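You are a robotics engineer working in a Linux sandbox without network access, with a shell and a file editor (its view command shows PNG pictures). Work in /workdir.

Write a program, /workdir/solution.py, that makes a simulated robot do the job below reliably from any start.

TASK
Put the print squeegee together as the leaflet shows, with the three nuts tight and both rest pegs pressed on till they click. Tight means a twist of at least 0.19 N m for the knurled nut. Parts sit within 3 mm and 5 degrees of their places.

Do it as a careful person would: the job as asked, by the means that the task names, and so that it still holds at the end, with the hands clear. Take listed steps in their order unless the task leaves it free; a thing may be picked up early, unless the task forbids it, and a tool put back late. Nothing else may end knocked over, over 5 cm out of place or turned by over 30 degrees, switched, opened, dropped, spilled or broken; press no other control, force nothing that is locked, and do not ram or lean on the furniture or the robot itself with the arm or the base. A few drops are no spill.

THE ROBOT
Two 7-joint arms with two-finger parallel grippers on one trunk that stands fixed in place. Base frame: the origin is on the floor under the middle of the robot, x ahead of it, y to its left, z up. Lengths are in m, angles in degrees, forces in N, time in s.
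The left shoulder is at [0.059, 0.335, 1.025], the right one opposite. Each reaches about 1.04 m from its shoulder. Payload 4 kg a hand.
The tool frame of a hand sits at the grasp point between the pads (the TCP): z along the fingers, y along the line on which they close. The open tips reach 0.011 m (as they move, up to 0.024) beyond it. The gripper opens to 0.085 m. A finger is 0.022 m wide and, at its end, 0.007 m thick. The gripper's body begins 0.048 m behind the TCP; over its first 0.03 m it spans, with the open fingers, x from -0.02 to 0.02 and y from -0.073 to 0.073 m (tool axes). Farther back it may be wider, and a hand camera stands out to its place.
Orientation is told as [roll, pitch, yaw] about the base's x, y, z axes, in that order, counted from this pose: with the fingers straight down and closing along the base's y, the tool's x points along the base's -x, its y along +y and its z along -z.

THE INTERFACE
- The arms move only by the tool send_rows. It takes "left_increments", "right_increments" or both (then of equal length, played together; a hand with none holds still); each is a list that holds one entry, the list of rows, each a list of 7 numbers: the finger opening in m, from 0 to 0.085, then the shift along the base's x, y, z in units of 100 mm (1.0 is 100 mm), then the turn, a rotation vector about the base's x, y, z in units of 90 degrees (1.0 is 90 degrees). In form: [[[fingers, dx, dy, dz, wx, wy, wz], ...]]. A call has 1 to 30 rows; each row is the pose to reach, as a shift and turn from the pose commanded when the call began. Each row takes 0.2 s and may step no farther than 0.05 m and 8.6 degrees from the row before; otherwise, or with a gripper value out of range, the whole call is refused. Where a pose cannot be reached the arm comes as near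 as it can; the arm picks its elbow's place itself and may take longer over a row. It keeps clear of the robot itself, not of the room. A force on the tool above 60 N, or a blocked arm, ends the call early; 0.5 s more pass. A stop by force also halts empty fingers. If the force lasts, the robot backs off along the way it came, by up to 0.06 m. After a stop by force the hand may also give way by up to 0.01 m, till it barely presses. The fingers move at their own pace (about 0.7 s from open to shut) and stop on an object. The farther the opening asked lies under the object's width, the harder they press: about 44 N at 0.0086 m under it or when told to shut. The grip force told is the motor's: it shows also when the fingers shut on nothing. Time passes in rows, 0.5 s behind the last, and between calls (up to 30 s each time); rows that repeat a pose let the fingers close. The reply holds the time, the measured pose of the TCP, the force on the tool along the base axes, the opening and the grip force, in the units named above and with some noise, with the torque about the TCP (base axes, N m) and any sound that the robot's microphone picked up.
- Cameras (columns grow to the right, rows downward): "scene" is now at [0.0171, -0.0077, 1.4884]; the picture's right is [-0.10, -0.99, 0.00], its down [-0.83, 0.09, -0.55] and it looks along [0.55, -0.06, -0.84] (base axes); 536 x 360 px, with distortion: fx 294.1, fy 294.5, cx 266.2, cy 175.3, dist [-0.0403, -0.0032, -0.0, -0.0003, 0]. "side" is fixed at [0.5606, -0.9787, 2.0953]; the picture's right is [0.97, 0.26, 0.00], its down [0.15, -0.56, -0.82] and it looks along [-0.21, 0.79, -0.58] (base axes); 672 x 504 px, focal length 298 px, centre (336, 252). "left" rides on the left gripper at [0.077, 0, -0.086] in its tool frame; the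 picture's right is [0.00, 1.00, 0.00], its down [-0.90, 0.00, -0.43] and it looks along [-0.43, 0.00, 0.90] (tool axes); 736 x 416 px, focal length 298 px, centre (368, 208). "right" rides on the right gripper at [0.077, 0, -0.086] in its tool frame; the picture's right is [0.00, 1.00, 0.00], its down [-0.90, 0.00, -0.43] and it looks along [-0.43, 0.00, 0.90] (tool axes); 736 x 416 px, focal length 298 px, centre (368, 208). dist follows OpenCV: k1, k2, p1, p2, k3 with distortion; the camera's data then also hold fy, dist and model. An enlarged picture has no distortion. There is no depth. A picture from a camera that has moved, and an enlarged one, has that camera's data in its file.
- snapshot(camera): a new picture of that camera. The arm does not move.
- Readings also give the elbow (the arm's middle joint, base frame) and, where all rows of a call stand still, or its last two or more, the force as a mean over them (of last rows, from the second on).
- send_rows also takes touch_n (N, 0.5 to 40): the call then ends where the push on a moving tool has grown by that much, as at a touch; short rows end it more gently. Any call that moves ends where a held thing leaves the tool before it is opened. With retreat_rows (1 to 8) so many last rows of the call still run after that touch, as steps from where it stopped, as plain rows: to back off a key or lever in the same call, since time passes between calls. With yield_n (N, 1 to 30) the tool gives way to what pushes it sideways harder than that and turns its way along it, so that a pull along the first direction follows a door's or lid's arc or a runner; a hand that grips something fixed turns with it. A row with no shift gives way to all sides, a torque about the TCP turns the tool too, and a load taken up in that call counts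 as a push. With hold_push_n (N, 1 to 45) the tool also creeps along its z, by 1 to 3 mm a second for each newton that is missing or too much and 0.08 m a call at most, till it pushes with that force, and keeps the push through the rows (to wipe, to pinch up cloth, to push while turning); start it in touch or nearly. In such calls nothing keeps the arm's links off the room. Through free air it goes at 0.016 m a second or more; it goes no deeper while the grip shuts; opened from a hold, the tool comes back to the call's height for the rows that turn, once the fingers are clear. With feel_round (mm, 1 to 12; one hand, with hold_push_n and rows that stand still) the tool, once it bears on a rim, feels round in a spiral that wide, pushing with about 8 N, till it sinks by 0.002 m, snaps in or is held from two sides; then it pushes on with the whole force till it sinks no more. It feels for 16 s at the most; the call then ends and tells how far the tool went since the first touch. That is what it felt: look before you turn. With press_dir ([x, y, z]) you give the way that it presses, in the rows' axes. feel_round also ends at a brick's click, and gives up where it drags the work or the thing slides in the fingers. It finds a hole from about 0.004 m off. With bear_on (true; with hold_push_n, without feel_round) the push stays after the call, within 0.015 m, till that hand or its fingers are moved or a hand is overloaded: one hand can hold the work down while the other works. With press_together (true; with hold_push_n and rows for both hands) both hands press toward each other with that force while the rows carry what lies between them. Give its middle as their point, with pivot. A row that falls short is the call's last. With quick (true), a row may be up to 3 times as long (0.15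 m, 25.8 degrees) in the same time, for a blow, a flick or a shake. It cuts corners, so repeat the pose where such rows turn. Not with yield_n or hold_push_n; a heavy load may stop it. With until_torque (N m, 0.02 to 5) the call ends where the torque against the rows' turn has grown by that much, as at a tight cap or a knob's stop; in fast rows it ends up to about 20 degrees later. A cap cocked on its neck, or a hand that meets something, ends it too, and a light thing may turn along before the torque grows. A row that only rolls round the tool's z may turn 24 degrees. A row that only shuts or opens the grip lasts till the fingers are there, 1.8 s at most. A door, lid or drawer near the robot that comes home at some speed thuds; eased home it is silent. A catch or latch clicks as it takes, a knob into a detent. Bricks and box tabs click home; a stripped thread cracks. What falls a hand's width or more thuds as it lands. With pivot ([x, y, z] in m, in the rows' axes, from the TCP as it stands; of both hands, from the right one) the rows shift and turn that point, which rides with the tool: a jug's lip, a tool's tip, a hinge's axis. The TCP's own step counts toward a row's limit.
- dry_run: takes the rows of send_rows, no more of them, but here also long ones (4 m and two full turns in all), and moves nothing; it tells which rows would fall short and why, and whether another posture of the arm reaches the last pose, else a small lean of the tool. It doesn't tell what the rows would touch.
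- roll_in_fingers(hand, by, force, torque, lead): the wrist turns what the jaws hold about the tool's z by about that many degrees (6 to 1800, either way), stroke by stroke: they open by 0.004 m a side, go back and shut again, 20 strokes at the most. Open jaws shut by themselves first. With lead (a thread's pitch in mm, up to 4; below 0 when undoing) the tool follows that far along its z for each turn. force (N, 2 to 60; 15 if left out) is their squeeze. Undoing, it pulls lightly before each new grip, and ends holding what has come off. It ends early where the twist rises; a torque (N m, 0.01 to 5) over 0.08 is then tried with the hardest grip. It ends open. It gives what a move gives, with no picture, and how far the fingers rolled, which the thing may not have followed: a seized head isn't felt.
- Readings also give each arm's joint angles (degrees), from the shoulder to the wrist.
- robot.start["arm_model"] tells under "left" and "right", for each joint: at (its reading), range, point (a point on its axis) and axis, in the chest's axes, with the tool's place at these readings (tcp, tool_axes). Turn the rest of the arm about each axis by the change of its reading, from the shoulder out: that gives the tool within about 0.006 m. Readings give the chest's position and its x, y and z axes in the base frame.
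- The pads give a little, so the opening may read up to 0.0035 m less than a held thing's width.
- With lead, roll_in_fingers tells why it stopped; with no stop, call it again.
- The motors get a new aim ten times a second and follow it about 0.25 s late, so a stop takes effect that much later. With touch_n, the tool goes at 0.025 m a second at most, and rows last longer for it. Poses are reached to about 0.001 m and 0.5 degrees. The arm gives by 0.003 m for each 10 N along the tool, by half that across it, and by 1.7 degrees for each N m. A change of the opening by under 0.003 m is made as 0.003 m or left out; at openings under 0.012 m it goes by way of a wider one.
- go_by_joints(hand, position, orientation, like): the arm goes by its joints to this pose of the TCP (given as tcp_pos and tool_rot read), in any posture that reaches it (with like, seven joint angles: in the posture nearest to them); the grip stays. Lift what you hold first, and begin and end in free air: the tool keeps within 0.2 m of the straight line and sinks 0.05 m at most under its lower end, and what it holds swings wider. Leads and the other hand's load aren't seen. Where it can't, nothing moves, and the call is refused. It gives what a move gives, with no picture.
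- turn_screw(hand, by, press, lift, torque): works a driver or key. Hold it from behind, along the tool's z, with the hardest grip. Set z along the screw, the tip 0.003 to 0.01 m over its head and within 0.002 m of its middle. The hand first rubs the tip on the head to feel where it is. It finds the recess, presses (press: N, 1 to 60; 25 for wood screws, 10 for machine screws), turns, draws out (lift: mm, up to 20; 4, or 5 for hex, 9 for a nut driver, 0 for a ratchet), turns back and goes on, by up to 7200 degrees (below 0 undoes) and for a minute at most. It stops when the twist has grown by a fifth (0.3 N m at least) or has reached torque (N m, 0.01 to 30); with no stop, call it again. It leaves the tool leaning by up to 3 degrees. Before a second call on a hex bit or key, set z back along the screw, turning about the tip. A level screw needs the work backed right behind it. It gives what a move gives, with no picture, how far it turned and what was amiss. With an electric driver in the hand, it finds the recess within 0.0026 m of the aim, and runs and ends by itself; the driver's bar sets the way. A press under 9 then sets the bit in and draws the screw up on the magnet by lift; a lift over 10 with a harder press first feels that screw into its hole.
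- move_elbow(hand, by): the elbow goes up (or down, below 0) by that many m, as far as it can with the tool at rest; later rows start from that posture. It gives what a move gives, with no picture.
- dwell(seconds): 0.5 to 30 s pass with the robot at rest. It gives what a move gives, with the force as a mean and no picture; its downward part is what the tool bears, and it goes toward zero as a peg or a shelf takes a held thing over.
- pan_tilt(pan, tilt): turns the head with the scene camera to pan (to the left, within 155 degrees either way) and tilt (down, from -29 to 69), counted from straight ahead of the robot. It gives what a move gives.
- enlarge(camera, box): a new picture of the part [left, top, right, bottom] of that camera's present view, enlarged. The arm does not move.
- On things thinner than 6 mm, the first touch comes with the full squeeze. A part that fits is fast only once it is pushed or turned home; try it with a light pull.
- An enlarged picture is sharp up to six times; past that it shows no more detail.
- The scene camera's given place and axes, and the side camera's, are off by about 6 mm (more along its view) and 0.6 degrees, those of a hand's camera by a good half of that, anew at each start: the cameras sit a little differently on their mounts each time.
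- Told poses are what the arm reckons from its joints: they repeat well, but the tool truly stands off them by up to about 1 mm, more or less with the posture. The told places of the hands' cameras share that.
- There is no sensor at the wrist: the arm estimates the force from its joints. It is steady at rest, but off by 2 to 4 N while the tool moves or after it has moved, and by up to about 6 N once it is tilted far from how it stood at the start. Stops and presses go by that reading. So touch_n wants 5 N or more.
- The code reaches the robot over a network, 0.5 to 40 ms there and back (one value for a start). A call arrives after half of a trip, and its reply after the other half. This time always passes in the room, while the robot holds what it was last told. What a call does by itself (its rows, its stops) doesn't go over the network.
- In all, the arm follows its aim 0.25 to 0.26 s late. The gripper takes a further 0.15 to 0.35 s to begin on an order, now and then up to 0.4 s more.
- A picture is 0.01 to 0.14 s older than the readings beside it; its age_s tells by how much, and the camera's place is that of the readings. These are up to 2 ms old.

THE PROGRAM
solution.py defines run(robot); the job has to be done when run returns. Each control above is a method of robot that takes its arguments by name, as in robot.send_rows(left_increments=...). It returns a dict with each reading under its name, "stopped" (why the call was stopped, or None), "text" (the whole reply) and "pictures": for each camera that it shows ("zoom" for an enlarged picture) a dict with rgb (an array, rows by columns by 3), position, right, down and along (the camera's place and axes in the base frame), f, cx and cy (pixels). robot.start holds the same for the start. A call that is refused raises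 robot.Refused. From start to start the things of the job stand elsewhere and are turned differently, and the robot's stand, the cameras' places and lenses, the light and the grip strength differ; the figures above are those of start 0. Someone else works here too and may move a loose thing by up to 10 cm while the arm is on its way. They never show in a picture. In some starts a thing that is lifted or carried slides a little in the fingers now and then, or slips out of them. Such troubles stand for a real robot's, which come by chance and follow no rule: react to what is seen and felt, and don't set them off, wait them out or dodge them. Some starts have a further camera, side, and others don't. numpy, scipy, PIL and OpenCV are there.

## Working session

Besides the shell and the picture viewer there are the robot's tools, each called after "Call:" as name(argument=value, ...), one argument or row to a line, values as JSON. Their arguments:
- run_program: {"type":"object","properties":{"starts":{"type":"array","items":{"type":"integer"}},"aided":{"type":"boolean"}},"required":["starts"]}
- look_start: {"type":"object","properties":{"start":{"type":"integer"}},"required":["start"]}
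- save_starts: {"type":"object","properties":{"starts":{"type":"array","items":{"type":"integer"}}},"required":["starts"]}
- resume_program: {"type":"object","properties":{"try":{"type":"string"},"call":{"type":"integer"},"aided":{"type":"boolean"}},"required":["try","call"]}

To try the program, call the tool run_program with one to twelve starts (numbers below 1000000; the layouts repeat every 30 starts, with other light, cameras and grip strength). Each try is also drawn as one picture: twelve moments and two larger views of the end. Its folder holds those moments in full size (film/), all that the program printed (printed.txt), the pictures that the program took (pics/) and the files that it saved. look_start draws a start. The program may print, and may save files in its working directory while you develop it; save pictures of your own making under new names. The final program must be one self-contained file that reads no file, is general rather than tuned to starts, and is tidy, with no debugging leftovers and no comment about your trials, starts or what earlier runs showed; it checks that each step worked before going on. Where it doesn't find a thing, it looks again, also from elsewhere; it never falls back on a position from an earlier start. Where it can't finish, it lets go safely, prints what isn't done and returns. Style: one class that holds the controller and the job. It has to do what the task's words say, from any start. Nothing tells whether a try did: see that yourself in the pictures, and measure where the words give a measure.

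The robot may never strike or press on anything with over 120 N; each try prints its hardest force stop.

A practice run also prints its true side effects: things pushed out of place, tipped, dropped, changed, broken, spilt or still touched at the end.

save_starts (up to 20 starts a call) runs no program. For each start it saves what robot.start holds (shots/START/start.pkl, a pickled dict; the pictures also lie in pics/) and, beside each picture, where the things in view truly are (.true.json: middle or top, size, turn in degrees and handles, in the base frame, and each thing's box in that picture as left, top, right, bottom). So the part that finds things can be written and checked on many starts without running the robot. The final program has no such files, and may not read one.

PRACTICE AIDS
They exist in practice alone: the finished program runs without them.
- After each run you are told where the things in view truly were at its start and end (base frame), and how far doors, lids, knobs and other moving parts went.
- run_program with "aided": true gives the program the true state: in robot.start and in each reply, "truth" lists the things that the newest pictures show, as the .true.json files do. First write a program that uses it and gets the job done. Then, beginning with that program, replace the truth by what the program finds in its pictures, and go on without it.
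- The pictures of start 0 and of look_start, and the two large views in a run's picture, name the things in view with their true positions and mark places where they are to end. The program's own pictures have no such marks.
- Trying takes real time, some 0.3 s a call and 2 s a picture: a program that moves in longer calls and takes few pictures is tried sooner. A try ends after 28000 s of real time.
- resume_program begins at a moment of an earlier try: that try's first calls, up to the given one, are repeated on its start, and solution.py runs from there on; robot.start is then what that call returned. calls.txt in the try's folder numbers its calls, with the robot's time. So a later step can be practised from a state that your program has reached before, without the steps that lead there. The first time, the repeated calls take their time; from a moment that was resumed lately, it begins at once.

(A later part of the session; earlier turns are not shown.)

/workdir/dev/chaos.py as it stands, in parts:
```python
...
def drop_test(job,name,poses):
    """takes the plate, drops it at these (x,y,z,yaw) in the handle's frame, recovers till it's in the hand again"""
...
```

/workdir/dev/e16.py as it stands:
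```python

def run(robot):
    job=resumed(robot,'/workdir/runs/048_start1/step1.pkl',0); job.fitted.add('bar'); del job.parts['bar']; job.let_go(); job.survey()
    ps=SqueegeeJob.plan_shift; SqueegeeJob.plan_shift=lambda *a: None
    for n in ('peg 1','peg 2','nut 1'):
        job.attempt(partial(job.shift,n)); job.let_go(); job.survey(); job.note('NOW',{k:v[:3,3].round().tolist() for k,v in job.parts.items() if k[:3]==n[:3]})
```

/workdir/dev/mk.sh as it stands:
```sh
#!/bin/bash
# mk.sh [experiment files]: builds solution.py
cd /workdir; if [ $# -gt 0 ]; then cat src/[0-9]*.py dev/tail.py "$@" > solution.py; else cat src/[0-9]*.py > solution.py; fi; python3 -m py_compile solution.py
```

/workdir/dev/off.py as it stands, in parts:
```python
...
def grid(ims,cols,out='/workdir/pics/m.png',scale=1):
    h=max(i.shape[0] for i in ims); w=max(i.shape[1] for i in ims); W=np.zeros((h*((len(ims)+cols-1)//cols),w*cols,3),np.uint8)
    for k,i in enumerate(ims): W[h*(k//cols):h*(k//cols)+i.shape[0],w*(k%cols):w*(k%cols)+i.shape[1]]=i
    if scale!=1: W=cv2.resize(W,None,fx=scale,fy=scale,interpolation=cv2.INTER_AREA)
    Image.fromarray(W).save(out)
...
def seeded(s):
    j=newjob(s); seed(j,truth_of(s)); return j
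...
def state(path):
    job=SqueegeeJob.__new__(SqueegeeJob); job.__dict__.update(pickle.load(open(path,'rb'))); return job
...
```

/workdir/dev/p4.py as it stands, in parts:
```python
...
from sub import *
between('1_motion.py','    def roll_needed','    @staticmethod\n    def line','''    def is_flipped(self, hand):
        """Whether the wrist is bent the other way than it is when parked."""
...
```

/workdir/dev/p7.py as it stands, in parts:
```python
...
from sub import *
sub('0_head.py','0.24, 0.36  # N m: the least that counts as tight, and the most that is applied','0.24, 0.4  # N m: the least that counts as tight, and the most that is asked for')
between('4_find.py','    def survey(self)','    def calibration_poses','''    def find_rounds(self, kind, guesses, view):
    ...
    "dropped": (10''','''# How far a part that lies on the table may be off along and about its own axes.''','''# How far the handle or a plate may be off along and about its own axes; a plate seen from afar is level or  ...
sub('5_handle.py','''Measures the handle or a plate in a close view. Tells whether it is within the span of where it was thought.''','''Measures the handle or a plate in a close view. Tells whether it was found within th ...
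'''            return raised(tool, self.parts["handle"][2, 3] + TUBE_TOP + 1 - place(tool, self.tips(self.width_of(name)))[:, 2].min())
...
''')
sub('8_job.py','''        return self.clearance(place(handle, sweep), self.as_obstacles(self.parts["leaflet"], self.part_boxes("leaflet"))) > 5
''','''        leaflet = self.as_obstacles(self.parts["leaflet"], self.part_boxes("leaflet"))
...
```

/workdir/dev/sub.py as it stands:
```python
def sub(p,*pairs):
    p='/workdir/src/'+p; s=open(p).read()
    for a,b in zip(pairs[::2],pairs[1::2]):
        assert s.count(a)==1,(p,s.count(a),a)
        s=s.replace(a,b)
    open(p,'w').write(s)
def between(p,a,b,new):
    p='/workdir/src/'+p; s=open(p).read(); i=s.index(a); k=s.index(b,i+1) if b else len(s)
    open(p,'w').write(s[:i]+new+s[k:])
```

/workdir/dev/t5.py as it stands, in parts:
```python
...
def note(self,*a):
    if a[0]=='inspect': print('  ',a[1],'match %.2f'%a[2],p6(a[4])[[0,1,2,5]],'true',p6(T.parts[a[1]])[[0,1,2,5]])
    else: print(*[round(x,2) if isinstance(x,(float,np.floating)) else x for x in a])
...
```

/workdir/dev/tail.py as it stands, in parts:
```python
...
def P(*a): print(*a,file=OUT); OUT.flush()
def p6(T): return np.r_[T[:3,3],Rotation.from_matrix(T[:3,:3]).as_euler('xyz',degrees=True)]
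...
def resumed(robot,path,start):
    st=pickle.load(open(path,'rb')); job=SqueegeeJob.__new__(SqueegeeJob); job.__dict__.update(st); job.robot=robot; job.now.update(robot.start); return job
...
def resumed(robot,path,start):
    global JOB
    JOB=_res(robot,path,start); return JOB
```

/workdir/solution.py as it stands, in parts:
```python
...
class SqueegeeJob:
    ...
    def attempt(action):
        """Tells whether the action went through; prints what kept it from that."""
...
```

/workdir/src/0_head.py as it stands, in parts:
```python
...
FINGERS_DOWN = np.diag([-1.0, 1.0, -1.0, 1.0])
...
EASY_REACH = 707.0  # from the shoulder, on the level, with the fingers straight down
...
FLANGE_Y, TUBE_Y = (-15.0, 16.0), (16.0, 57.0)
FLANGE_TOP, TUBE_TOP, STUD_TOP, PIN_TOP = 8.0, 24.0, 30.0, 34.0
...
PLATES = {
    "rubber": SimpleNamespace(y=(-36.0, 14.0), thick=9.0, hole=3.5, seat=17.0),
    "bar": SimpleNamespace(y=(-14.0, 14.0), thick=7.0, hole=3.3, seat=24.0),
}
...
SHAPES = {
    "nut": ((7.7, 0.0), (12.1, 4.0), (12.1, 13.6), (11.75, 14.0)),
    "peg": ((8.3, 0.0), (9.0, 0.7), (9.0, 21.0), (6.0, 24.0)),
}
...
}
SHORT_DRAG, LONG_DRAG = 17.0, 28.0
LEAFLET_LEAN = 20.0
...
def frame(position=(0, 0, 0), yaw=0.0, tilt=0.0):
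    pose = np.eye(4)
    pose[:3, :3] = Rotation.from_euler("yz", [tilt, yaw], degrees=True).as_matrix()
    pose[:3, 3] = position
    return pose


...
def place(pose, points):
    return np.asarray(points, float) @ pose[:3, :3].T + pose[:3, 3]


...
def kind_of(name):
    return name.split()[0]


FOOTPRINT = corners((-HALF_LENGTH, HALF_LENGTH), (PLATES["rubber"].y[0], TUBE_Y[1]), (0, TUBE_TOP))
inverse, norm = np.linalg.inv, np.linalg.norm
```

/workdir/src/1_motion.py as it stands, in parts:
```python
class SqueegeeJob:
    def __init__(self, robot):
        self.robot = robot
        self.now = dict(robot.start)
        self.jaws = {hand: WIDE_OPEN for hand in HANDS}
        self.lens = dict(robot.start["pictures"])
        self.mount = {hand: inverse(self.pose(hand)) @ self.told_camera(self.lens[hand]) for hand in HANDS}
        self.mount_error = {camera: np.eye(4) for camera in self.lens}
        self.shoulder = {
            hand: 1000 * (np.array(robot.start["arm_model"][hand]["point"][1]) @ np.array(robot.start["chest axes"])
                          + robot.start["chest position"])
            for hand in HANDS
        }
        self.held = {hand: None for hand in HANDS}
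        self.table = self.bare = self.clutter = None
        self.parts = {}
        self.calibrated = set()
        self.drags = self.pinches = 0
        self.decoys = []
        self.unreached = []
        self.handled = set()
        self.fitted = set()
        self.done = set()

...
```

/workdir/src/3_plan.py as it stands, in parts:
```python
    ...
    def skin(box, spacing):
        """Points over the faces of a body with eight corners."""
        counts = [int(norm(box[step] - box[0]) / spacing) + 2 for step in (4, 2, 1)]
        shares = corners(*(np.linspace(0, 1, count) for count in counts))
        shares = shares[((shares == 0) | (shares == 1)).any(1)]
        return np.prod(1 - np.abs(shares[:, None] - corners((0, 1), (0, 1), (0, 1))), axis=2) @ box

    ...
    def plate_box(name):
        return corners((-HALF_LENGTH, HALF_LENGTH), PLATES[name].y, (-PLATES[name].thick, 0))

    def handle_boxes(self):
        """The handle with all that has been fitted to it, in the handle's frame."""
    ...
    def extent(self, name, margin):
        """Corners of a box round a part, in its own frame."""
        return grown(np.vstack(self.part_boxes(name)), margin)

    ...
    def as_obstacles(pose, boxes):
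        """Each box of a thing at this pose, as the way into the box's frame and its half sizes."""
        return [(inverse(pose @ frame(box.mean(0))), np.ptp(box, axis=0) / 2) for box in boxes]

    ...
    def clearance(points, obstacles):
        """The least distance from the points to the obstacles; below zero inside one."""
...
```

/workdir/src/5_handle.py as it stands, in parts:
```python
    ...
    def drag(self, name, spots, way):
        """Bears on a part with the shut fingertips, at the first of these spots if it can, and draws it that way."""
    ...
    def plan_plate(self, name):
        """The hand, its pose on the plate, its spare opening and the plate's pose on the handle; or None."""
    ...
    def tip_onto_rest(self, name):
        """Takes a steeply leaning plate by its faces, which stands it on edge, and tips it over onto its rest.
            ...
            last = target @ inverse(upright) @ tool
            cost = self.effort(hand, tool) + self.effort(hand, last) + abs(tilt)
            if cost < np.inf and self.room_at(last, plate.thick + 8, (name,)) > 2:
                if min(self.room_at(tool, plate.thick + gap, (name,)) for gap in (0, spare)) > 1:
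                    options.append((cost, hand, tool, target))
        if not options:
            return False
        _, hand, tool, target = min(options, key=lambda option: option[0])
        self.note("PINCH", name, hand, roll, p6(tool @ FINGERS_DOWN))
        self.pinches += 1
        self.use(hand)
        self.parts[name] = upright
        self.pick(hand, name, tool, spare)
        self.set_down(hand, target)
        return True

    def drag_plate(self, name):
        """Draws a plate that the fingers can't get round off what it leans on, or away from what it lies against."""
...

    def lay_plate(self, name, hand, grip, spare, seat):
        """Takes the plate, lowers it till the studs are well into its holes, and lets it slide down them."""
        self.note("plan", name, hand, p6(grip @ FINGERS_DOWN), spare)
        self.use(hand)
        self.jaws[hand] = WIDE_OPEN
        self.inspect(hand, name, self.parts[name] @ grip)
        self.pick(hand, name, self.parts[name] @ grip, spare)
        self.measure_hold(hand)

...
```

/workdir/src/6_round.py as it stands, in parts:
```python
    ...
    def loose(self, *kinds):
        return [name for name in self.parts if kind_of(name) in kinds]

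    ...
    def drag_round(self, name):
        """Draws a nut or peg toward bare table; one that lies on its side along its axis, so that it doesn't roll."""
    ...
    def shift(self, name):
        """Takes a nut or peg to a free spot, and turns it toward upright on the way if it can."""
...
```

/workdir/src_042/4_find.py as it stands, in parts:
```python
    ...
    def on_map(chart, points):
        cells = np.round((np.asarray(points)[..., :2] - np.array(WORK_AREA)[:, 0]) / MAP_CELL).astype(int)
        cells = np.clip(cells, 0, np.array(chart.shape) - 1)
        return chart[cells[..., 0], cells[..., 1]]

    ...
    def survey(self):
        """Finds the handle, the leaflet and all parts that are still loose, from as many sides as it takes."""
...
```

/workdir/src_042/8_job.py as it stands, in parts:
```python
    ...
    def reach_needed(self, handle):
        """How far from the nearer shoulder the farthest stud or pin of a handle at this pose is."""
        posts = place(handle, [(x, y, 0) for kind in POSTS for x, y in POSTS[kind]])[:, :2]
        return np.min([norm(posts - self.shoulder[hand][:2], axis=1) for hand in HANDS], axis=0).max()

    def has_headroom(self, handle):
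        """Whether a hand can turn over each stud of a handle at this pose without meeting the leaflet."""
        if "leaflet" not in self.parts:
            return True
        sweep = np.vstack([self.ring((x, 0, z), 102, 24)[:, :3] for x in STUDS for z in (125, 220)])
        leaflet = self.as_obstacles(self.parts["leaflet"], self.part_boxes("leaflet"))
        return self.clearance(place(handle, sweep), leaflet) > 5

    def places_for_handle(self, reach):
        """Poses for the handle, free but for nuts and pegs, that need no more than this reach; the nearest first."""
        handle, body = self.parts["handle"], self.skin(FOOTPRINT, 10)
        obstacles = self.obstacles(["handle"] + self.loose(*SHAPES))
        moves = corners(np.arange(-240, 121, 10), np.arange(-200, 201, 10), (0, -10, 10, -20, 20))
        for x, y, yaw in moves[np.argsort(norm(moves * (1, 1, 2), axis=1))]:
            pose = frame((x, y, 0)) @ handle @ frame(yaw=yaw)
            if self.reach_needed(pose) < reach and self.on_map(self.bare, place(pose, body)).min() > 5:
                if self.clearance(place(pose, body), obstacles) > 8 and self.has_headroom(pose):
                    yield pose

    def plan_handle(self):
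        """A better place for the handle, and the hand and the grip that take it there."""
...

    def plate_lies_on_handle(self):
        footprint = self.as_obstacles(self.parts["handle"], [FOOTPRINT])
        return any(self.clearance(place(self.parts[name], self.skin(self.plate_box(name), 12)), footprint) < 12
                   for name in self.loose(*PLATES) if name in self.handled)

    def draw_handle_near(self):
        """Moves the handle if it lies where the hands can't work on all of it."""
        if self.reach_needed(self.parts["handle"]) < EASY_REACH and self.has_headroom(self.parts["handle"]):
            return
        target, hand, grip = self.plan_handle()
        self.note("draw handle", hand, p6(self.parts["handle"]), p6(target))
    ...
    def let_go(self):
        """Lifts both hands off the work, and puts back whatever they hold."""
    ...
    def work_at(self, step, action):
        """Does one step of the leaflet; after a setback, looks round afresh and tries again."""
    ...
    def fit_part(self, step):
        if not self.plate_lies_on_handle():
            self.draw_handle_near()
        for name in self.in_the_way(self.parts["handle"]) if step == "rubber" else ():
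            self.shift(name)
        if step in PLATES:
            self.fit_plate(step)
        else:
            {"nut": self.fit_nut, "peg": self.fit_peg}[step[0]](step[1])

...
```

Call:
resume_program(
  try="051_start1",
  call=198,
)

```text
start 1: the program ran to its end; ended at 467 s after 51 calls; force stops 0; side effects: none; picture: runs/052_start1/film.png
truly, at the start (base frame, m): squeegee handle middle [0.605, -0.022, 0.757], turned -56.0 degrees; squeegee rubber middle [0.534, -0.119, 0.756], turned -47.0 degrees; clamp bar middle [0.772, -0.039, 0.755], turned -53.0 degrees; knurled nut middle [0.762, -0.169, 0.747], turned 77.0 degrees; knurled nut middle [0.637, -0.287, 0.747], turned 114.0 degrees; knurled nut middle [0.782, -0.232, 0.747], turned -143.0 degrees; rest peg middle [0.39, 0.047, 0.749], turned 72.0 degrees; rest peg middle [0.461, -0.149, 0.749], turned 168.0 degrees; batten rest middle [0.534, -0.119, 0.746], turned -47.0 degrees; motor plug middle [0.725, -0.388, 0.746], turned 45.0 degrees; motor plug middle [0.768, -0.344, 0.746], turned 45.0 degrees; leaflet middle [0.8, 0.16, 0.873], turned -48.0 degrees
truly, at the end (base frame, m): squeegee handle middle [0.606, -0.022, 0.757], turned -56.0 degrees; squeegee rubber middle [0.579, -0.04, 0.752], turned -56.0 degrees; clamp bar middle [0.588, -0.034, 0.76], turned -56.0 degrees; knurled nut middle [0.762, -0.169, 0.747], turned 77.0 degrees; knurled nut middle [0.66, -0.279, 0.747], turned 114.0 degrees; knurled nut middle [0.782, -0.232, 0.747], turned -143.0 degrees; rest peg middle [0.394, 0.054, 0.749], turned -9.0 degrees; rest peg middle [0.457, -0.153, 0.749], turned -105.0 degrees; wired breadboard middle [0.746, 0.654, 0.91], turned -33.0 degrees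; motor plug middle [0.725, -0.388, 0.746], turned 45.0 degrees; wire reel middle [0.693, 0.792, 0.914], turned -45.0 degrees; motor plug middle [0.772, -0.391, 0.746], turned 45.0 degrees
Setback: the fingers had no room round the peg 1
Setback: the fingers had no room round the peg 2
Setback: the fingers had no room round the nut 1
```

```bash
cd /workdir && d=$(ls -d runs/*_start1 | tail -1); echo $d; grep -E 'DRAG|SETBACK|NOW|touch' $d/out.txt | cut -c1-190
```

```text
runs/052_start1
 360.7 DRAG peg 1 right [ -8.68 -26.62   0.  ] 90.34 [387.15  35.99 748.54]
 371.4    touch 5.9 20.1 [0.6, 1.7, 3.7] []
 372.8    touch 5.8 0.1 [-0.7, 0.3, 3.3] []
 376.9 SETBACK the fingers had no room round the peg 1 []
 391.4 NOW {'peg 1': [381.0, 53.0, 748.0], 'peg 2': [450.0, -149.0, 748.0]}
 396.1 DRAG peg 2 left [27.33 -6.11  0.  ] 90.11 [ 472.49 -151.67  748.23]
 406.8    touch 6.55 19.2 [1.6, -0.4, 1.5] []
 412.4 SETBACK the fingers had no room round the peg 2 []
 430.8 NOW {'peg 1': [381.0, 53.0, 748.0], 'peg 2': [446.0, -154.0, 748.0]}
 435.9 DRAG nut 1 right [26.47  9.14  0.  ] 0.0 [ 636.94 -286.7   739.17]
 449.4 SETBACK the fingers had no room round the nut 1 []
 467.2 NOW {'nut 1': [661.0, -280.0, 739.0], 'nut 2': [760.0, -168.0, 739.0], 'nut 3': [782.0, -232.0, 739.0]}
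```

```bash
cd /workdir && python3 - <<'E'
exec(open('dev/sub.py').read())
between('6_round.py','    def drag_round(self, name):','    def shift(','''    def drag_round(self, name):
        """Draws a nut or peg that the fingers can't get round a little way toward bare table."""
        middle, obstacles = self.middle(name, self.parts[name]), self.obstacles((name,))
        ways = [frame(yaw=yaw)[:3, 0] * SHORT_DRAG for yaw in range(0, 360, 30)]
        way = max(ways, key=lambda way: min(self.on_map(self.bare, middle + way), 25)
                  + sum(self.clearance([middle + share * way], obstacles) for share in (0.5, 1, 1.5)))
        top = middle + (0, 0, SHAPES[kind_of(name)][1][0])
        self.drag(name, [top + share * way for share in (-0.2, 0, 0.2)], way)

''')
E
dev/mk.sh dev/e16.py
```

```text
(no output)
```

Call:
resume_program(
  try="051_start1",
  call=198,
)

```text
start 1: the program ran to its end; ended at 472 s after 54 calls; force stops 0; side effects: none; picture: runs/053_start1/film.png
truly, at the start (base frame, m): squeegee handle middle [0.605, -0.022, 0.757], turned -56.0 degrees; squeegee rubber middle [0.534, -0.119, 0.756], turned -47.0 degrees; clamp bar middle [0.772, -0.039, 0.755], turned -53.0 degrees; knurled nut middle [0.762, -0.169, 0.747], turned 77.0 degrees; knurled nut middle [0.637, -0.287, 0.747], turned 114.0 degrees; knurled nut middle [0.782, -0.232, 0.747], turned -143.0 degrees; rest peg middle [0.39, 0.047, 0.749], turned 72.0 degrees; rest peg middle [0.461, -0.149, 0.749], turned 168.0 degrees; batten rest middle [0.534, -0.119, 0.746], turned -47.0 degrees; motor plug middle [0.725, -0.388, 0.746], turned 45.0 degrees; motor plug middle [0.768, -0.344, 0.746], turned 45.0 degrees; leaflet middle [0.8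, 0.16, 0.873], turned -48.0 degrees
truly, at the end (base frame, m): squeegee handle middle [0.606, -0.022, 0.757], turned -56.0 degrees; squeegee rubber middle [0.579, -0.04, 0.752], turned -56.0 degrees; clamp bar middle [0.588, -0.034, 0.76], turned -56.0 degrees; knurled nut middle [0.762, -0.169, 0.747], turned 77.0 degrees; knurled nut middle [0.653, -0.287, 0.747], turned 114.0 degrees; knurled nut middle [0.782, -0.232, 0.747], turned -143.0 degrees; rest peg middle [0.387, 0.054, 0.749], turned 157.0 degrees; rest peg middle [0.459, -0.156, 0.749], turned -103.0 degrees; wired breadboard middle [0.746, 0.654, 0.91], turned -33.0 degrees; motor plug middle [0.725, -0.388, 0.746], turned 45.0 degrees; wire reel middle [0.693, 0.792, 0.914], turned -45.0 degrees; motor plug middle [0.772, -0.391, 0.746], turned 45.0 degrees
Setback: the fingers had no room round the peg 1
Setback: the fingers had no room round the peg 2
Setback: the fingers had no room round the nut 1
```

```bash
cd /workdir && d=$(ls -d runs/*_start1 | tail -1); echo $d; grep -E 'DRAG|NOW' $d/out.txt | cut -c1-190
```

```text
runs/053_start1
 360.9 DRAG peg 1 right [-8.5  14.72  0.  ] 90.34 [387.12  35.96 748.61]
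 392.7 NOW {'peg 1': [375.0, 53.0, 748.0], 'peg 2': [450.0, -149.0, 748.0]}
 397.6 DRAG peg 2 left [ -0. -17.   0.] 90.12 [ 472.52 -151.76  748.39]
 432.2 NOW {'peg 1': [375.0, 53.0, 748.0], 'peg 2': [449.0, -157.0, 748.0]}
 437.4 DRAG nut 1 right [17.  0.  0.] 0.0 [ 636.92 -286.92  739.19]
 471.9 NOW {'nut 1': [654.0, -287.0, 739.0], 'nut 2': [760.0, -168.0, 739.0], 'nut 3': [782.0, -232.0, 739.0]}
```

```bash
cd /workdir && python3 - <<'E'
exec(open('dev/off.py').read())
j=state('runs/044_start24/wedged.pkl'); j.pinches=0
log=[]
for f in ('use','pick','set_down'): setattr(j,f,(lambda f:lambda *a: log.append((f,a[0])))(f))
print(j.plan_plate('bar'), j.tip_onto_rest('bar'), log)
# the same wedge on other layouts
rel=inverse(state('runs/044_start24/wedged.pkl').parts['handle'])@state('runs/044_start24/wedged.pkl').parts['bar']
ok=[]
for s in range(30):
    j=seeded(s)
    if j.reach_needed(j.parts['handle'])>=EASY_REACH or not j.has_headroom(j.parts['handle']): j.parts['handle']=j.plan_handle()[0]
    for n in j.loose(*SHAPES): del j.parts[n]
    j.fitted.add('rubber'); del j.parts['rubber']; r=[]
    for f in ('use','pick','set_down'): setattr(j,f,lambda *a: None)
    for turn in (0,180): j.parts['bar']=j.parts['handle']@rel@frame(yaw=turn); r.append(j.tip_onto_rest('bar'))
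    if not all(r): ok.append((s,r,(j.parts['rest of bar'][:2,3]).round()))
print('no pinch:',ok)
E
```

```text
None True [('use', 'right'), ('pick', 'right'), ('set_down', 'right')]
no pinch: []
```

```bash
cd /workdir && python3 dev/strip.py && cp dev/clean.py solution.py && python3 -m py_compile solution.py && md5sum solution.py && wc -l solution.py && grep -n "note(\|NOTE\|pickle\|open(\|traceback" solution.py; diff dev/clean_042.py solution.py | grep -c '^[<>]'; sed -n '/def fit_plate/,/sticks on the studs/p' solution.py; cd /tmp/dry && python3 - <<'E'
import runpy,pickle
class Robot:
    start=pickle.load(open('/workdir/shots/1/start.pkl','rb'))
    def __getattr__(s,n):
        def f(**a): raise SystemExit('first call: '+n)
        return f
runpy.run_path('/workdir/solution.py')['run'](Robot())
E
```

```text
1948 lines False False
3e85f7cd81ddc103fcca488de28de6e6  solution.py
1948 solution.py
120
    def fit_plate(self, name):
        if name in self.handled:
            self.look_over(name)
        if name not in self.handled or self.heights_on_studs(name) is None:
            plan = None if name in self.handled and len(self.unreached) > 1 else self.plan_plate(name)
            if plan is None:
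                self.unreached.clear()
                if self.pinches > self.drags or not self.tip_onto_rest(name):
                    self.drag_plate(name)
                raise RuntimeError(f"the fingers had no room round the {name}")
            self.lay_plate(name, *plan)
            self.look_over(name)
        for _ in range(3):
            heights = self.heights_on_studs(name)
            self.require(heights is not None, f"the {name} is not on the studs")
            if heights.max() < 2.5:
                self.fitted.add(name)
                del self.parts[name]
                return
            self.press_plate(name, STUDS[::2][heights.argmax()])
            self.look_over(name)
        raise RuntimeError(f"the {name} sticks on the studs")
first call: send_rows
```

```bash
cd /workdir && cat > dev/e18.py <<'E'

def run(robot):
    job=SqueegeeJob(robot); job.attempt(job.prepare); job.note('STEP','rubber'); rng=np.random.default_rng(int(job.parts['handle'][0,3]*10)); U=rng.uniform
    def way(n):
        p=(inverse(job.parts['handle'])@job.parts['rest of '+n])[:2,3]*U(0.3,0.85); return (round(p[0]),round(p[1]),round(U(50,85)),round(U(-4,4)))
    job.attempt(job.draw_handle_near)
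    drop_test(job,'rubber',[way('rubber')]); job.note('STEP','bar')
    if 'rubber' in job.done: drop_test(job,'bar',[way('bar'),(0,round(U(7,12),1),round(U(45,70)),0),way('bar')])
    job.attempt(job.let_go); print(job.done)
E
dev/mk.sh dev/chaos.py dev/e18.py && cd /tmp/dry && python3 - <<'E'
import runpy,pickle
class Robot:
    start=pickle.load(open('/workdir/shots/1/start.pkl','rb'))
    def __getattr__(s,n):
        def f(**a): raise SystemExit('first call: '+n)
        return f
runpy.run_path('/workdir/solution.py')['run'](Robot())
E
```

```text
first call: send_rows
```

Call:
run_program(
  starts=[1,5,11,14,21,26],
)

```text
start 1: the program ran to its end; ended at 469 s after 251 calls; force stops 0; side effects: none; picture: runs/054_start1/film.png
truly, at the start (base frame, m): squeegee handle middle [0.605, -0.022, 0.757], turned -56.0 degrees; squeegee rubber middle [0.534, -0.119, 0.756], turned -47.0 degrees; clamp bar middle [0.772, -0.039, 0.755], turned -53.0 degrees; knurled nut middle [0.762, -0.169, 0.747], turned 77.0 degrees; knurled nut middle [0.637, -0.287, 0.747], turned 114.0 degrees; knurled nut middle [0.782, -0.232, 0.747], turned -143.0 degrees; rest peg middle [0.39, 0.047, 0.749], turned 72.0 degrees; rest peg middle [0.461, -0.149, 0.749], turned 168.0 degrees; batten rest middle [0.534, -0.119, 0.746], turned -47.0 degrees; motor plug middle [0.725, -0.388, 0.746], turned 45.0 degrees; motor plug middle [0.768, -0.344, 0.746], turned 45.0 degrees; leaflet middle [0.8, 0.16, 0.873], turned -48.0 degrees
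truly, at the end (base frame, m): squeegee handle middle [0.607, -0.021, 0.757], turned -56.0 degrees; squeegee rubber middle [0.581, -0.038, 0.752], turned -56.0 degrees; clamp bar middle [0.589, -0.032, 0.76], turned -56.0 degrees; knurled nut middle [0.762, -0.169, 0.747], turned 77.0 degrees; knurled nut middle [0.637, -0.287, 0.747], turned 114.0 degrees; knurled nut middle [0.782, -0.232, 0.747], turned -143.0 degrees; rest peg middle [0.39, 0.047, 0.749], turned 72.0 degrees; rest peg middle [0.461, -0.149, 0.749], turned 168.0 degrees; wired breadboard middle [0.746, 0.654, 0.91], turned -33.0 degrees; motor plug middle [0.725, -0.388, 0.746], turned 45.0 degrees; wire reel middle [0.693, 0.792, 0.914], turned -45.0 degrees; motor plug middle [0.772, -0.391, 0.746], turned 45.0 degrees
{'rubber', 'bar'}

start 5: the program ran to its end; ended at 732 s after 323 calls; force stops 0; side effects: none; picture: runs/054_start5/film.png
truly, at the start (base frame, m): squeegee handle middle [0.59, -0.017, 0.757], turned -42.0 degrees; squeegee rubber middle [0.505, -0.096, 0.756], turned -41.0 degrees; clamp bar middle [0.632, 0.079, 0.755], turned -48.0 degrees; knurled nut middle [0.709, -0.187, 0.747], turned 113.0 degrees; knurled nut middle [0.886, -0.097, 0.747], turned 98.0 degrees; knurled nut middle [0.749, -0.126, 0.747], turned 67.0 degrees; rest peg middle [0.514, 0.201, 0.749], turned 78.0 degrees; rest peg middle [0.498, 0.26, 0.749], turned -113.0 degrees; batten rest middle [0.505, -0.096, 0.746], turned -41.0 degrees; leaflet middle [0.74, 0.216, 0.873], turned -42.0 degrees; batten rest middle [0.632, 0.079, 0.746], turned -48.0 degrees; motor plug middle [0.733, -0.308, 0.746], turned 45.0 degrees; motor plug middle [0.689, -0.352, 0.746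], turned 45.0 degrees; motor plug middle [0.777, -0.265, 0.746], turned 45.0 degrees; motor plug middle [0.737, -0.356, 0.746], turned 45.0 degrees; motor plug middle [0.78, -0.312, 0.746], turned 45.0 degrees
truly, at the end (base frame, m): squeegee handle middle [0.597, -0.01, 0.757], turned -41.0 degrees; squeegee rubber middle [0.555, -0.054, 0.744], turned -41.0 degrees; clamp bar middle [0.632, 0.079, 0.755], turned -48.0 degrees; knurled nut middle [0.709, -0.187, 0.747], turned 113.0 degrees; knurled nut middle [0.886, -0.097, 0.747], turned 98.0 degrees; knurled nut middle [0.749, -0.126, 0.747], turned 67.0 degrees; rest peg middle [0.514, 0.201, 0.749], turned 78.0 degrees; rest peg middle [0.498, 0.26, 0.749], turned -113.0 degrees; wired breadboard middle [0.71, 0.69, 0.91], turned -33.0 degrees; motor plug middle [0.689, -0.352, 0.746], turned 45.0 degrees; motor plug middle [0.737, -0.356, 0.746], turned 45.0 degrees; motor plug middle [0.733, -0.308, 0.746], turned 45.0 degrees; wire reel middle [0.838, 0.606, 0.914], turned -45.0 degrees
set()

start 11: the program ran to its end; ended at 502 s after 273 calls; force stops 0; side effects: none; picture: runs/054_start11/film.png
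truly, at the start (base frame, m): squeegee handle middle [0.614, 0.057, 0.757], turned -42.0 degrees; squeegee rubber middle [0.537, -0.061, 0.756], turned -45.0 degrees; clamp bar middle [0.717, 0.11, 0.755], turned -51.0 degrees; knurled nut middle [0.705, -0.097, 0.747], turned -104.0 degrees; knurled nut middle [0.683, -0.234, 0.747], turned -69.0 degrees; knurled nut middle [0.659, -0.173, 0.747], turned 94.0 degrees; rest peg middle [0.478, -0.09, 0.749], turned 68.0 degrees; rest peg middle [0.515, 0.053, 0.749], turned 22.0 degrees; batten rest middle [0.537, -0.061, 0.746], turned -45.0 degrees; motor plug middle [0.725, -0.317, 0.746], turned 45.0 degrees; batten rest middle [0.717, 0.11, 0.746], turned -51.0 degrees
truly, at the end (base frame, m): squeegee handle middle [0.615, 0.058, 0.757], turned -42.0 degrees; squeegee rubber middle [0.594, 0.034, 0.752], turned -42.0 degrees; clamp bar middle [0.602, 0.042, 0.76], turned -42.0 degrees; knurled nut middle [0.705, -0.097, 0.747], turned -104.0 degrees; knurled nut middle [0.683, -0.234, 0.747], turned -69.0 degrees; knurled nut middle [0.659, -0.173, 0.747], turned 94.0 degrees; rest peg middle [0.478, -0.09, 0.749], turned 68.0 degrees; rest peg middle [0.409, 0.085, 0.752], turned 61.0 degrees; wired breadboard middle [0.746, 0.725, 0.91], turned -33.0 degrees; motor plug middle [0.725, -0.317, 0.746], turned 45.0 degrees
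{'rubber', 'bar'}

start 14: the program ran to its end; ended at 1049 s after 522 calls; force stops 0; side effects: none; picture: runs/054_start14/film.png
truly, at the start (base frame, m): squeegee handle middle [0.582, 0.035, 0.757], turned -44.0 degrees; squeegee rubber middle [0.502, -0.092, 0.756], turned -45.0 degrees; clamp bar middle [0.691, 0.048, 0.755], turned -42.0 degrees; knurled nut middle [0.471, -0.145, 0.747], turned 174.0 degrees; knurled nut middle [0.844, -0.111, 0.747], turned 75.0 degrees; knurled nut middle [0.764, -0.123, 0.747], turned 167.0 degrees; rest peg middle [0.44, 0.058, 0.749], turned -125.0 degrees; rest peg middle [0.562, -0.054, 0.749], turned 0.0 degrees; batten rest middle [0.502, -0.092, 0.746], turned -45.0 degrees; leaflet middle [0.814, 0.189, 0.873], turned -54.0 degrees; batten rest middle [0.691, 0.048, 0.746], turned -42.0 degrees; motor plug middle [0.689, -0.352, 0.746], turned 45.0 degrees; motor plug middle [0.733, -0.308, 0.746], turned 45.0 degrees; motor plug middle [0.777, -0.265, 0.746], turned 45.0 degrees; motor plug middle [0.737, -0.356, 0.746], turned 45.0 degrees; motor plug middle [0.78, -0.312, 0.746], turned 45.0 degrees
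truly, at the end (base frame, m): squeegee handle middle [0.582, 0.035, 0.757], turned -45.0 degrees; squeegee rubber middle [0.56, 0.012, 0.752], turned -44.0 degrees; clamp bar middle [0.568, 0.019, 0.76], turned -44.0 degrees; knurled nut middle [0.471, -0.145, 0.747], turned 174.0 degrees; knurled nut middle [0.844, -0.111, 0.747], turned 75.0 degrees; knurled nut middle [0.764, -0.123, 0.747], turned 167.0 degrees; rest peg middle [0.372, 0.06, 0.752], turned -31.0 degrees; rest peg middle [0.456, 0.167, 0.749], turned -96.0 degrees; wired breadboard middle [0.71, 0.69, 0.91], turned -33.0 degrees; motor plug middle [0.689, -0.352, 0.746], turned 45.0 degrees; motor plug middle [0.737, -0.356, 0.746], turned 45.0 degrees; motor plug middle [0.733, -0.308, 0.746], turned 45.0 degrees; wire reel middle [0.838, 0.606, 0.914], turned -45.0 degrees
{'rubber', 'bar'}

start 21: the program ran to its end; ended at 490 s after 257 calls; force stops 0; side effects: none; picture: runs/054_start21/film.png
truly, at the start (base frame, m): squeegee handle middle [0.619, -0.063, 0.757], turned -47.0 degrees; squeegee rubber middle [0.56, -0.147, 0.756], turned -40.0 degrees; clamp bar middle [0.732, -0.039, 0.755], turned -43.0 degrees; knurled nut middle [0.772, -0.27, 0.747], turned 85.0 degrees; knurled nut middle [0.774, -0.173, 0.747], turned -165.0 degrees; knurled nut middle [0.72, -0.208, 0.747], turned 172.0 degrees; rest peg middle [0.531, -0.206, 0.749], turned -35.0 degrees; rest peg middle [0.524, 0.09, 0.749], turned -12.0 degrees; batten rest middle [0.732, -0.039, 0.746], turned -43.0 degrees; batten rest middle [0.56, -0.147, 0.746], turned -40.0 degrees; leaflet middle [0.923, 0.085, 0.873], turned -51.0 degrees
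truly, at the end (base frame, m): squeegee handle middle [0.622, -0.061, 0.757], turned -47.0 degrees; squeegee rubber middle [0.599, -0.083, 0.752], turned -47.0 degrees; clamp bar middle [0.606, -0.076, 0.76], turned -47.0 degrees; knurled nut middle [0.772, -0.27, 0.747], turned 85.0 degrees; knurled nut middle [0.774, -0.173, 0.747], turned -165.0 degrees; knurled nut middle [0.72, -0.208, 0.747], turned 172.0 degrees; rest peg middle [0.531, -0.206, 0.749], turned -35.0 degrees; rest peg middle [0.524, 0.09, 0.749], turned -12.0 degrees; wired breadboard middle [0.781, 0.619, 0.91], turned -33.0 degrees; wire reel middle [0.728, 0.757, 0.914], turned -45.0 degrees; motor plug middle [0.76, -0.423, 0.746], turned 45.0 degrees; batten rest middle [0.555, -0.15, 0.746], turned -42.0 degrees
{'rubber', 'bar'}

start 26: the program ran to its end; ended at 493 s after 260 calls; force stops 0; side effects: none; picture: runs/054_start26/film.png
truly, at the start (base frame, m): squeegee handle middle [0.615, -0.138, 0.757], turned -40.0 degrees; squeegee rubber middle [0.509, -0.255, 0.756], turned -45.0 degrees; clamp bar middle [0.676, -0.055, 0.755], turned -51.0 degrees; knurled nut middle [0.523, -0.166, 0.747], turned 109.0 degrees; knurled nut middle [0.762, -0.415, 0.747], turned 91.0 degrees; knurled nut middle [0.721, -0.34, 0.747], turned 76.0 degrees; rest peg middle [0.41, -0.091, 0.749], turned 115.0 degrees; rest peg middle [0.673, -0.386, 0.749], turned -41.0 degrees; batten rest middle [0.509, -0.255, 0.746], turned -45.0 degrees; batten rest middle [0.676, -0.055, 0.746], turned -51.0 degrees; motor plug middle [0.724, -0.529, 0.746], turned 45.0 degrees; motor plug middle [0.768, -0.485, 0.746], turned 45.0 degrees; leaflet middle [0.883, -0.018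, 0.873], turned -51.0 degrees; motor plug middle [0.772, -0.533, 0.746], turned 45.0 degrees; motor plug middle [0.812, -0.442, 0.746], turned 45.0 degrees; motor plug middle [0.816, -0.489, 0.746], turned 45.0 degrees
truly, at the end (base frame, m): squeegee handle middle [0.621, -0.132, 0.757], turned -39.0 degrees; squeegee rubber middle [0.601, -0.158, 0.752], turned -39.0 degrees; clamp bar middle [0.608, -0.148, 0.76], turned -39.0 degrees; knurled nut middle [0.523, -0.166, 0.747], turned 109.0 degrees; knurled nut middle [0.762, -0.415, 0.747], turned 91.0 degrees; knurled nut middle [0.721, -0.34, 0.747], turned 76.0 degrees; rest peg middle [0.41, -0.091, 0.749], turned 115.0 degrees; rest peg middle [0.673, -0.386, 0.749], turned -41.0 degrees; wire reel middle [0.693, 0.651, 0.914], turned -45.0 degrees; wired breadboard middle [0.746, 0.513, 0.91], turned -33.0 degrees; batten rest middle [0.507, -0.258, 0.746], turned -41.0 degrees; motor plug middle [0.724, -0.529, 0.746], turned 45.0 degrees; motor plug middle [0.768, -0.485, 0.746], turned 45.0 degrees; motor plug middle [0.772, -0.533, 0.746], turned 45.0 degrees
{'rubber', 'bar'}
```

```bash
cd /workdir && for s in 5 14; do echo "== $s"; grep -E 'DROP|PINCH|DRAG|SETBACK|plan' runs/054_start$s/out.txt | grep -v chaos | sed -E "s/ \['.*//; s/^ *([0-9]+)\.[0-9] /\1 /; s/SETBACK the fingers had no room.*//; s/ +/ /g" | grep -v '^[0-9]* $' | cut -c1-95 | head -24; done; python3 - <<'E'
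exec(open('dev/off.py').read())
L=[l.split() for l in open('runs/054_start5/out.txt') if 'inspect_rubber' in l and float(l.split()[0])>125]
fs=['runs/054_start5/'+l[1] for l in (L[1],L[3],L[5],L[-1])]; print([l[0] for l in (L[1],L[3],L[5],L[-1])])
ims=[np.array(Image.open(f)) for f in fs]; ims=[cv2.resize(i,(520,int(520*i.shape[0]/i.shape[1]))) for i in ims]
grid(ims,2)
E
```

```text
== 5
159 DROP rubber [-4, -28, 58, -2]
188 DRAG rubber left [18.6 20.93 0. ] 14.36 [552.3 -53.19 752.56]
234 DRAG rubber left [11.13 12.85 0. ] 0.69 [555.1 -51.2 749.15]
290 DRAG rubber left [-11.15 -12.83 -0. ] 0.59 [555.43 -50.53 749.45]
346 DRAG rubber left [11.14 12.84 0. ] 0.53 [555.29 -50.68 749.32]
400 DRAG rubber left [11.17 12.82 0. ] 2.8 [557.15 -48.49 749.17]
449 DRAG rubber left [-11.15 -12.83 -0. ] 2.57 [557.82 -48.19 749.37]
502 DRAG rubber left [11.17 12.82 0. ] 2.65 [557.94 -48.53 749.41]
551 DRAG rubber left [11.16 12.83 0. ] 2.61 [558.01 -48.51 749.2 ]
600 DRAG rubber left [-11.15 -12.83 -0. ] 2.7 [558.64 -48.31 749.34]
653 DRAG rubber left [11.15 12.83 0. ] 2.8 [558.42 -48.39 749.3 ]
700 DRAG rubber left [11.15 12.83 0. ] 2.66 [559.67 -47.94 749.15]
== 14
165 SETBACK the peg 1 slipped out of the fingers
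273 SETBACK the rubber slipped out of the fingers
315 DROP rubber [21, -74, 76, -1]
342 plan rubber right [ 15. -11. 13.19 0. 0. 180. ] 14.0
396 DROP bar [38, 58, 84, -2]
422 DRAG bar left [-12.48 -11.54 0. ] 0.49 [657.58 53.86 747.13]
473 DRAG bar left [12.02 12.02 -0. ] 0.8 [646.42 42.01 747.45]
525 DRAG bar left [-11.63 -12.4 0. ] 0.61 [659.02 51.71 747.51]
573 DRAG bar left [11.94 12.1 0. ] 0.33 [649.07 38.75 747.15]
616 DRAG bar left [11.5 12.52 0. ] 0.25 [659.78 50.99 747.49]
675 SETBACK the bar slipped out of the fingers
710 SETBACK the fingers met something over the bar
748 SETBACK the fingers met something over the bar
771 DRAG bar left [-11.56 -12.46 0. ] 0.36 [636.15 97.21 747.53]
811 DRAG bar left [12.05 11.99 -0. ] 0.76 [625.09 83.21 747.42]
881 DROP bar [0, 11.6, 61, 0]
889 SETBACK the bar is not where it was seen
938 DROP bar [52, 80, 71, 0]
963 DRAG bar left [11.96 12.08 -0. ] 0.86 [660.96 40.64 747.51]
1011 plan bar left [ 15. -0. 17.97 0. 0. 180. ] 14.0
['136.4', '176.7', '225.6', '700.4']
```

View /workdir/pics/m.png

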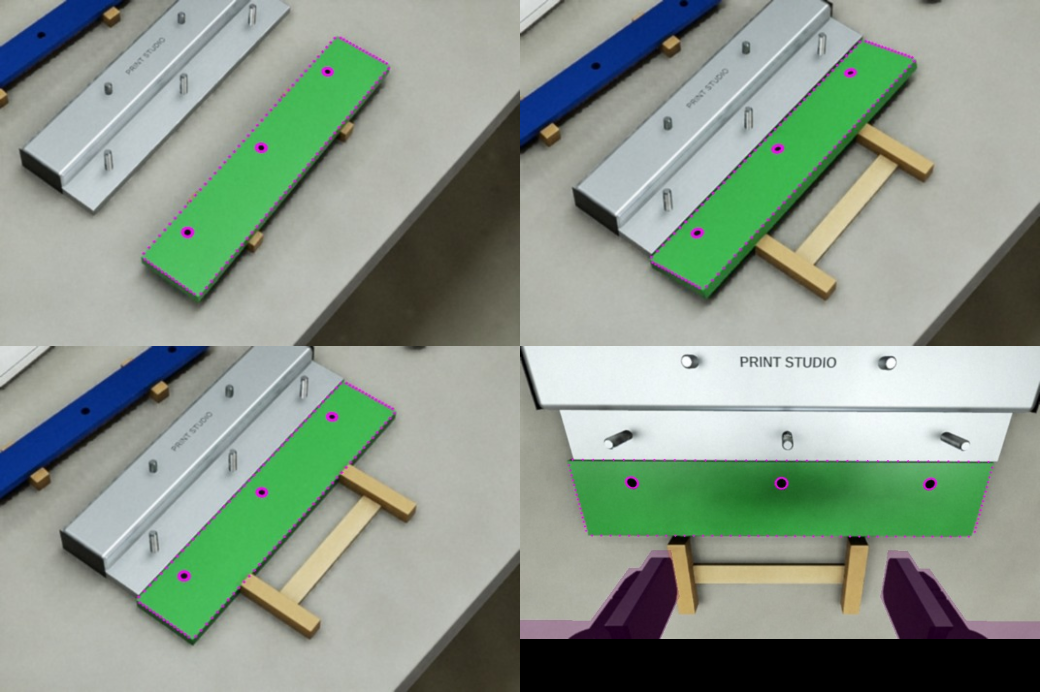

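```bash
cd /workdir && python3 - <<'E'
exec(open('dev/sub.py').read())
sub('8_job.py',
'''        obstacles = self.obstacles(["handle"] + self.loose(*SHAPES))
''','''        obstacles = self.obstacles(["handle"] + self.loose(*SHAPES))
        for name in self.handled.intersection(self.loose(*PLATES)):
            obstacles += self.as_obstacles(self.parts[name], [self.extent(name, FINGER_ROOM - 8)])
''',
'''    def plate_lies_on_handle(self):
        footprint = self.as_obstacles(self.parts["handle"], [FOOTPRINT])
        return any(self.clearance(place(self.parts[name], self.skin(self.plate_box(name), 12)), footprint) < 12
                   for name in self.loose(*PLATES) if name in self.handled)

    def draw_handle_near(self):
        """Moves the handle if it lies where the hands can't work on all of it."""
        if self.reach_needed(self.parts["handle"]) < EASY_REACH and self.has_headroom(self.parts["handle"]):
            return
        target''','''    def gap_to_handle(self, name):
        footprint = self.as_obstacles(self.parts["handle"], [FOOTPRINT])
        return self.clearance(place(self.parts[name], self.skin(self.plate_box(name), 12)), footprint)

    def move_handle(self):
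        target''',
'''        if not self.plate_lies_on_handle():
            self.draw_handle_near()
''','''        if all(self.gap_to_handle(name) > 12 for name in self.handled.intersection(self.loose(*PLATES))):
            if self.reach_needed(self.parts["handle"]) > EASY_REACH or not self.has_headroom(self.parts["handle"]):
                self.move_handle()
''')
sub('0_head.py','SHORT_DRAG, LONG_DRAG','FINGER_ROOM = 24.0  # beside a plate\nSHORT_DRAG, LONG_DRAG')
sub('1_motion.py','self.drags = self.pinches = 0','self.drags = self.lifts = 0')
sub('5_handle.py','        self.pinches += 1\n','        self.lifts += 1\n',
'''                self.unreached.clear()
                if self.pinches > self.drags or not self.tip_onto_rest(name):
                    self.drag_plate(name)
''','''                self.free_plate(name)
''',
'''    def lay_plate(''','''    def free_plate(self, name):
        """Makes room round a plate: lifts the handle from beside it, or it from the handle, or else drags it."""
        self.unreached.clear()
        lies_on_table = place(self.parts[name], self.plate_box(name))[:, 2].max() < self.table + PLATES[name].thick + 5
        if self.lifts <= self.drags and lies_on_table and self.gap_to_handle(name) < FINGER_ROOM - 3:
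            self.lifts += 1
            self.move_handle()
        elif self.lifts > self.drags or not self.tip_onto_rest(name):
            self.drag_plate(name)

    def lay_plate(''')
E
sed -i 's/job.attempt(job.draw_handle_near)/(job.reach_needed(job.parts["handle"])>EASY_REACH or not job.has_headroom(job.parts["handle"])) and job.attempt(job.move_handle)/' dev/e18.py
cat > dev/t43.py <<'E'
exec(open('/workdir/dev/off.py').read())
from multiprocessing import Pool
def one(s):
    out=[]
    for n in PLATES:
        j=seeded(s); H=j.parts['handle']
        if j.reach_needed(H)>=EASY_REACH or not j.has_headroom(H): H=j.parts['handle']=j.plan_handle()[0]
        if n=='bar': j.fitted.add('rubber'); del j.parts['rubber']
        back=(inverse(H)@j.parts['rest of '+n])[1,3]>20; p=PLATES[n]
        j.parts[n]=H@frame((0,58-p.y[0] if back else (-37 if n=='bar' else -16)-p.y[1],p.thick)); j.handled.add(n)
        try: t=j.plan_handle()[0]; out.append(int(norm((t-H)[:2,3])))
        except RuntimeError: out.append(None)
    return out
with Pool(2) as P: print(P.map(one,range(30)))
E
OMP_NUM_THREADS=1 timeout 560 python3 dev/t43.py; grep -n " 22[0-9].[0-9] s" runs/054_start5/calls.txt | head -2; grep SETBACK runs/054_start5/out.txt | sed -n 2p | cut -c1-30
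```

```text
[[None, 31], [44, 58], [None, 28], [None, 28], [183, 176], [None, 202], [None, 60], [44, 216], [None, 28], [None, 28], [89, 30], [None, 28], [None, 180], [None, 41], [None, 50], [92, None], [None, 31], [None, 28], [None, 28], [None, 94], [None, 41], [None, None], [None, None], [None, 28], [None, 28], [90, None], [None, 28], [89, 72], [None, 164], [156, None]]
117:117 225.6 s dwell
118:118 225.7 s enlarge
 211.6 SETBACK the fingers had
```

```bash
cd /workdir && python3 - <<'E'
exec(open('dev/sub.py').read())
sub('8_job.py','''        for name in self.handled.intersection(self.loose(*PLATES)):
            obstacles += self.as_obstacles(self.parts[name], [self.extent(name, FINGER_ROOM - 8)])
''','')
sub('0_head.py','FINGER_ROOM = 24.0  # beside a plate\n','FINGER_ROOM = 23.0  # that a finger needs beside a plate\n')
sub('1_motion.py','self.drags = self.lifts = 0','self.drags = self.rescues = 0')
sub('5_handle.py','        self.note("PINCH", name, hand, roll, p6(tool @ FINGERS_DOWN))\n        self.lifts += 1\n','        self.note("PINCH", name, hand, roll, p6(tool @ FINGERS_DOWN))\n        self.rescues += 1\n')
between('5_handle.py','    def free_plate(self, name):','    def lay_plate(','''    def drag_handle_from(self, name):
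        """Draws the handle away from a plate that lies flat close beside it. Tells whether the plate lies so."""
        handle, body = self.parts["handle"], place(self.parts[name], self.skin(self.plate_box(name), 12))
        gap = self.clearance(body, self.as_obstacles(handle, self.handle_boxes()))
        if gap > FINGER_ROOM - 4 or body[:, 2].max() > self.table + PLATES[name].thick + 5:
            return False
        side = np.sign(TUBE_Y[0] - place(inverse(handle), body.mean(0))[1])
        spots = place(handle, [(x, np.mean(TUBE_Y), TUBE_TOP) for x in (0, -15, 15)])
        self.rescues += 1
        self.drag("handle", spots, side * handle[:3, 1] * max(FINGER_ROOM - gap, 10))
        return True

    def free_plate(self, name):
        """Makes room for the fingers round a plate; drags it if there is no better means, or if that has failed."""
        self.unreached.clear()
        if self.rescues > self.drags or not (self.drag_handle_from(name) or self.tip_onto_rest(name)):
            self.drag_plate(name)

''')
E
cat > dev/e16.py <<'E'

def run(robot):
    job=resumed(robot,'/workdir/runs/054_start5/step0.pkl',0); job.handled.add('rubber'); job.rescues=0; job.drags=1
    job.let_go(); job.survey()
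    for n in PLATES: job.work_at(n,partial(job.fit_part,n))
    job.let_go(); print(job.done)
E
dev/mk.sh dev/e16.py
```

```text
(no output)
```

Call:
resume_program(
  try="054_start5",
  call=118,
)

```text
start 5: the program ran to its end; ended at 463 s after 123 calls; force stops 0; side effects: none; picture: runs/055_start5/film.png
truly, at the start (base frame, m): squeegee handle middle [0.59, -0.017, 0.757], turned -42.0 degrees; squeegee rubber middle [0.505, -0.096, 0.756], turned -41.0 degrees; clamp bar middle [0.632, 0.079, 0.755], turned -48.0 degrees; knurled nut middle [0.709, -0.187, 0.747], turned 113.0 degrees; knurled nut middle [0.886, -0.097, 0.747], turned 98.0 degrees; knurled nut middle [0.749, -0.126, 0.747], turned 67.0 degrees; rest peg middle [0.514, 0.201, 0.749], turned 78.0 degrees; rest peg middle [0.498, 0.26, 0.749], turned -113.0 degrees; batten rest middle [0.505, -0.096, 0.746], turned -41.0 degrees; leaflet middle [0.74, 0.216, 0.873], turned -42.0 degrees; batten rest middle [0.632, 0.079, 0.746], turned -48.0 degrees; motor plug middle [0.733, -0.308, 0.746], turned 45.0 degrees; motor plug middle [0.689, -0.352, 0.746], turned 45.0 degrees; motor plug middle [0.777, -0.265, 0.746], turned 45.0 degrees; motor plug middle [0.737, -0.356, 0.746], turned 45.0 degrees; motor plug middle [0.78, -0.312, 0.746], turned 45.0 degrees
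truly, at the end (base frame, m): squeegee handle middle [0.608, 0.0, 0.757], turned -41.0 degrees; squeegee rubber middle [0.587, -0.024, 0.752], turned -42.0 degrees; clamp bar middle [0.595, -0.017, 0.76], turned -41.0 degrees; knurled nut middle [0.709, -0.187, 0.747], turned 113.0 degrees; knurled nut middle [0.886, -0.097, 0.747], turned 98.0 degrees; knurled nut middle [0.749, -0.126, 0.747], turned 67.0 degrees; rest peg middle [0.514, 0.201, 0.749], turned 78.0 degrees; rest peg middle [0.498, 0.26, 0.749], turned -113.0 degrees; wired breadboard middle [0.71, 0.69, 0.91], turned -33.0 degrees; motor plug middle [0.689, -0.352, 0.746], turned 45.0 degrees; motor plug middle [0.737, -0.356, 0.746], turned 45.0 degrees; motor plug middle [0.733, -0.308, 0.746], turned 45.0 degrees; wire reel middle [0.838, 0.606, 0.914], turned -45.0 degrees
Setback: the fingers had no room round the rubber
Setback: the left arm was stopped on its way: stopped in row 4 (left hand): the held thing left the tool; the commanded pose is now the measured one
Setback: the fingers had no room round the bar
{'rubber', 'bar'}
```

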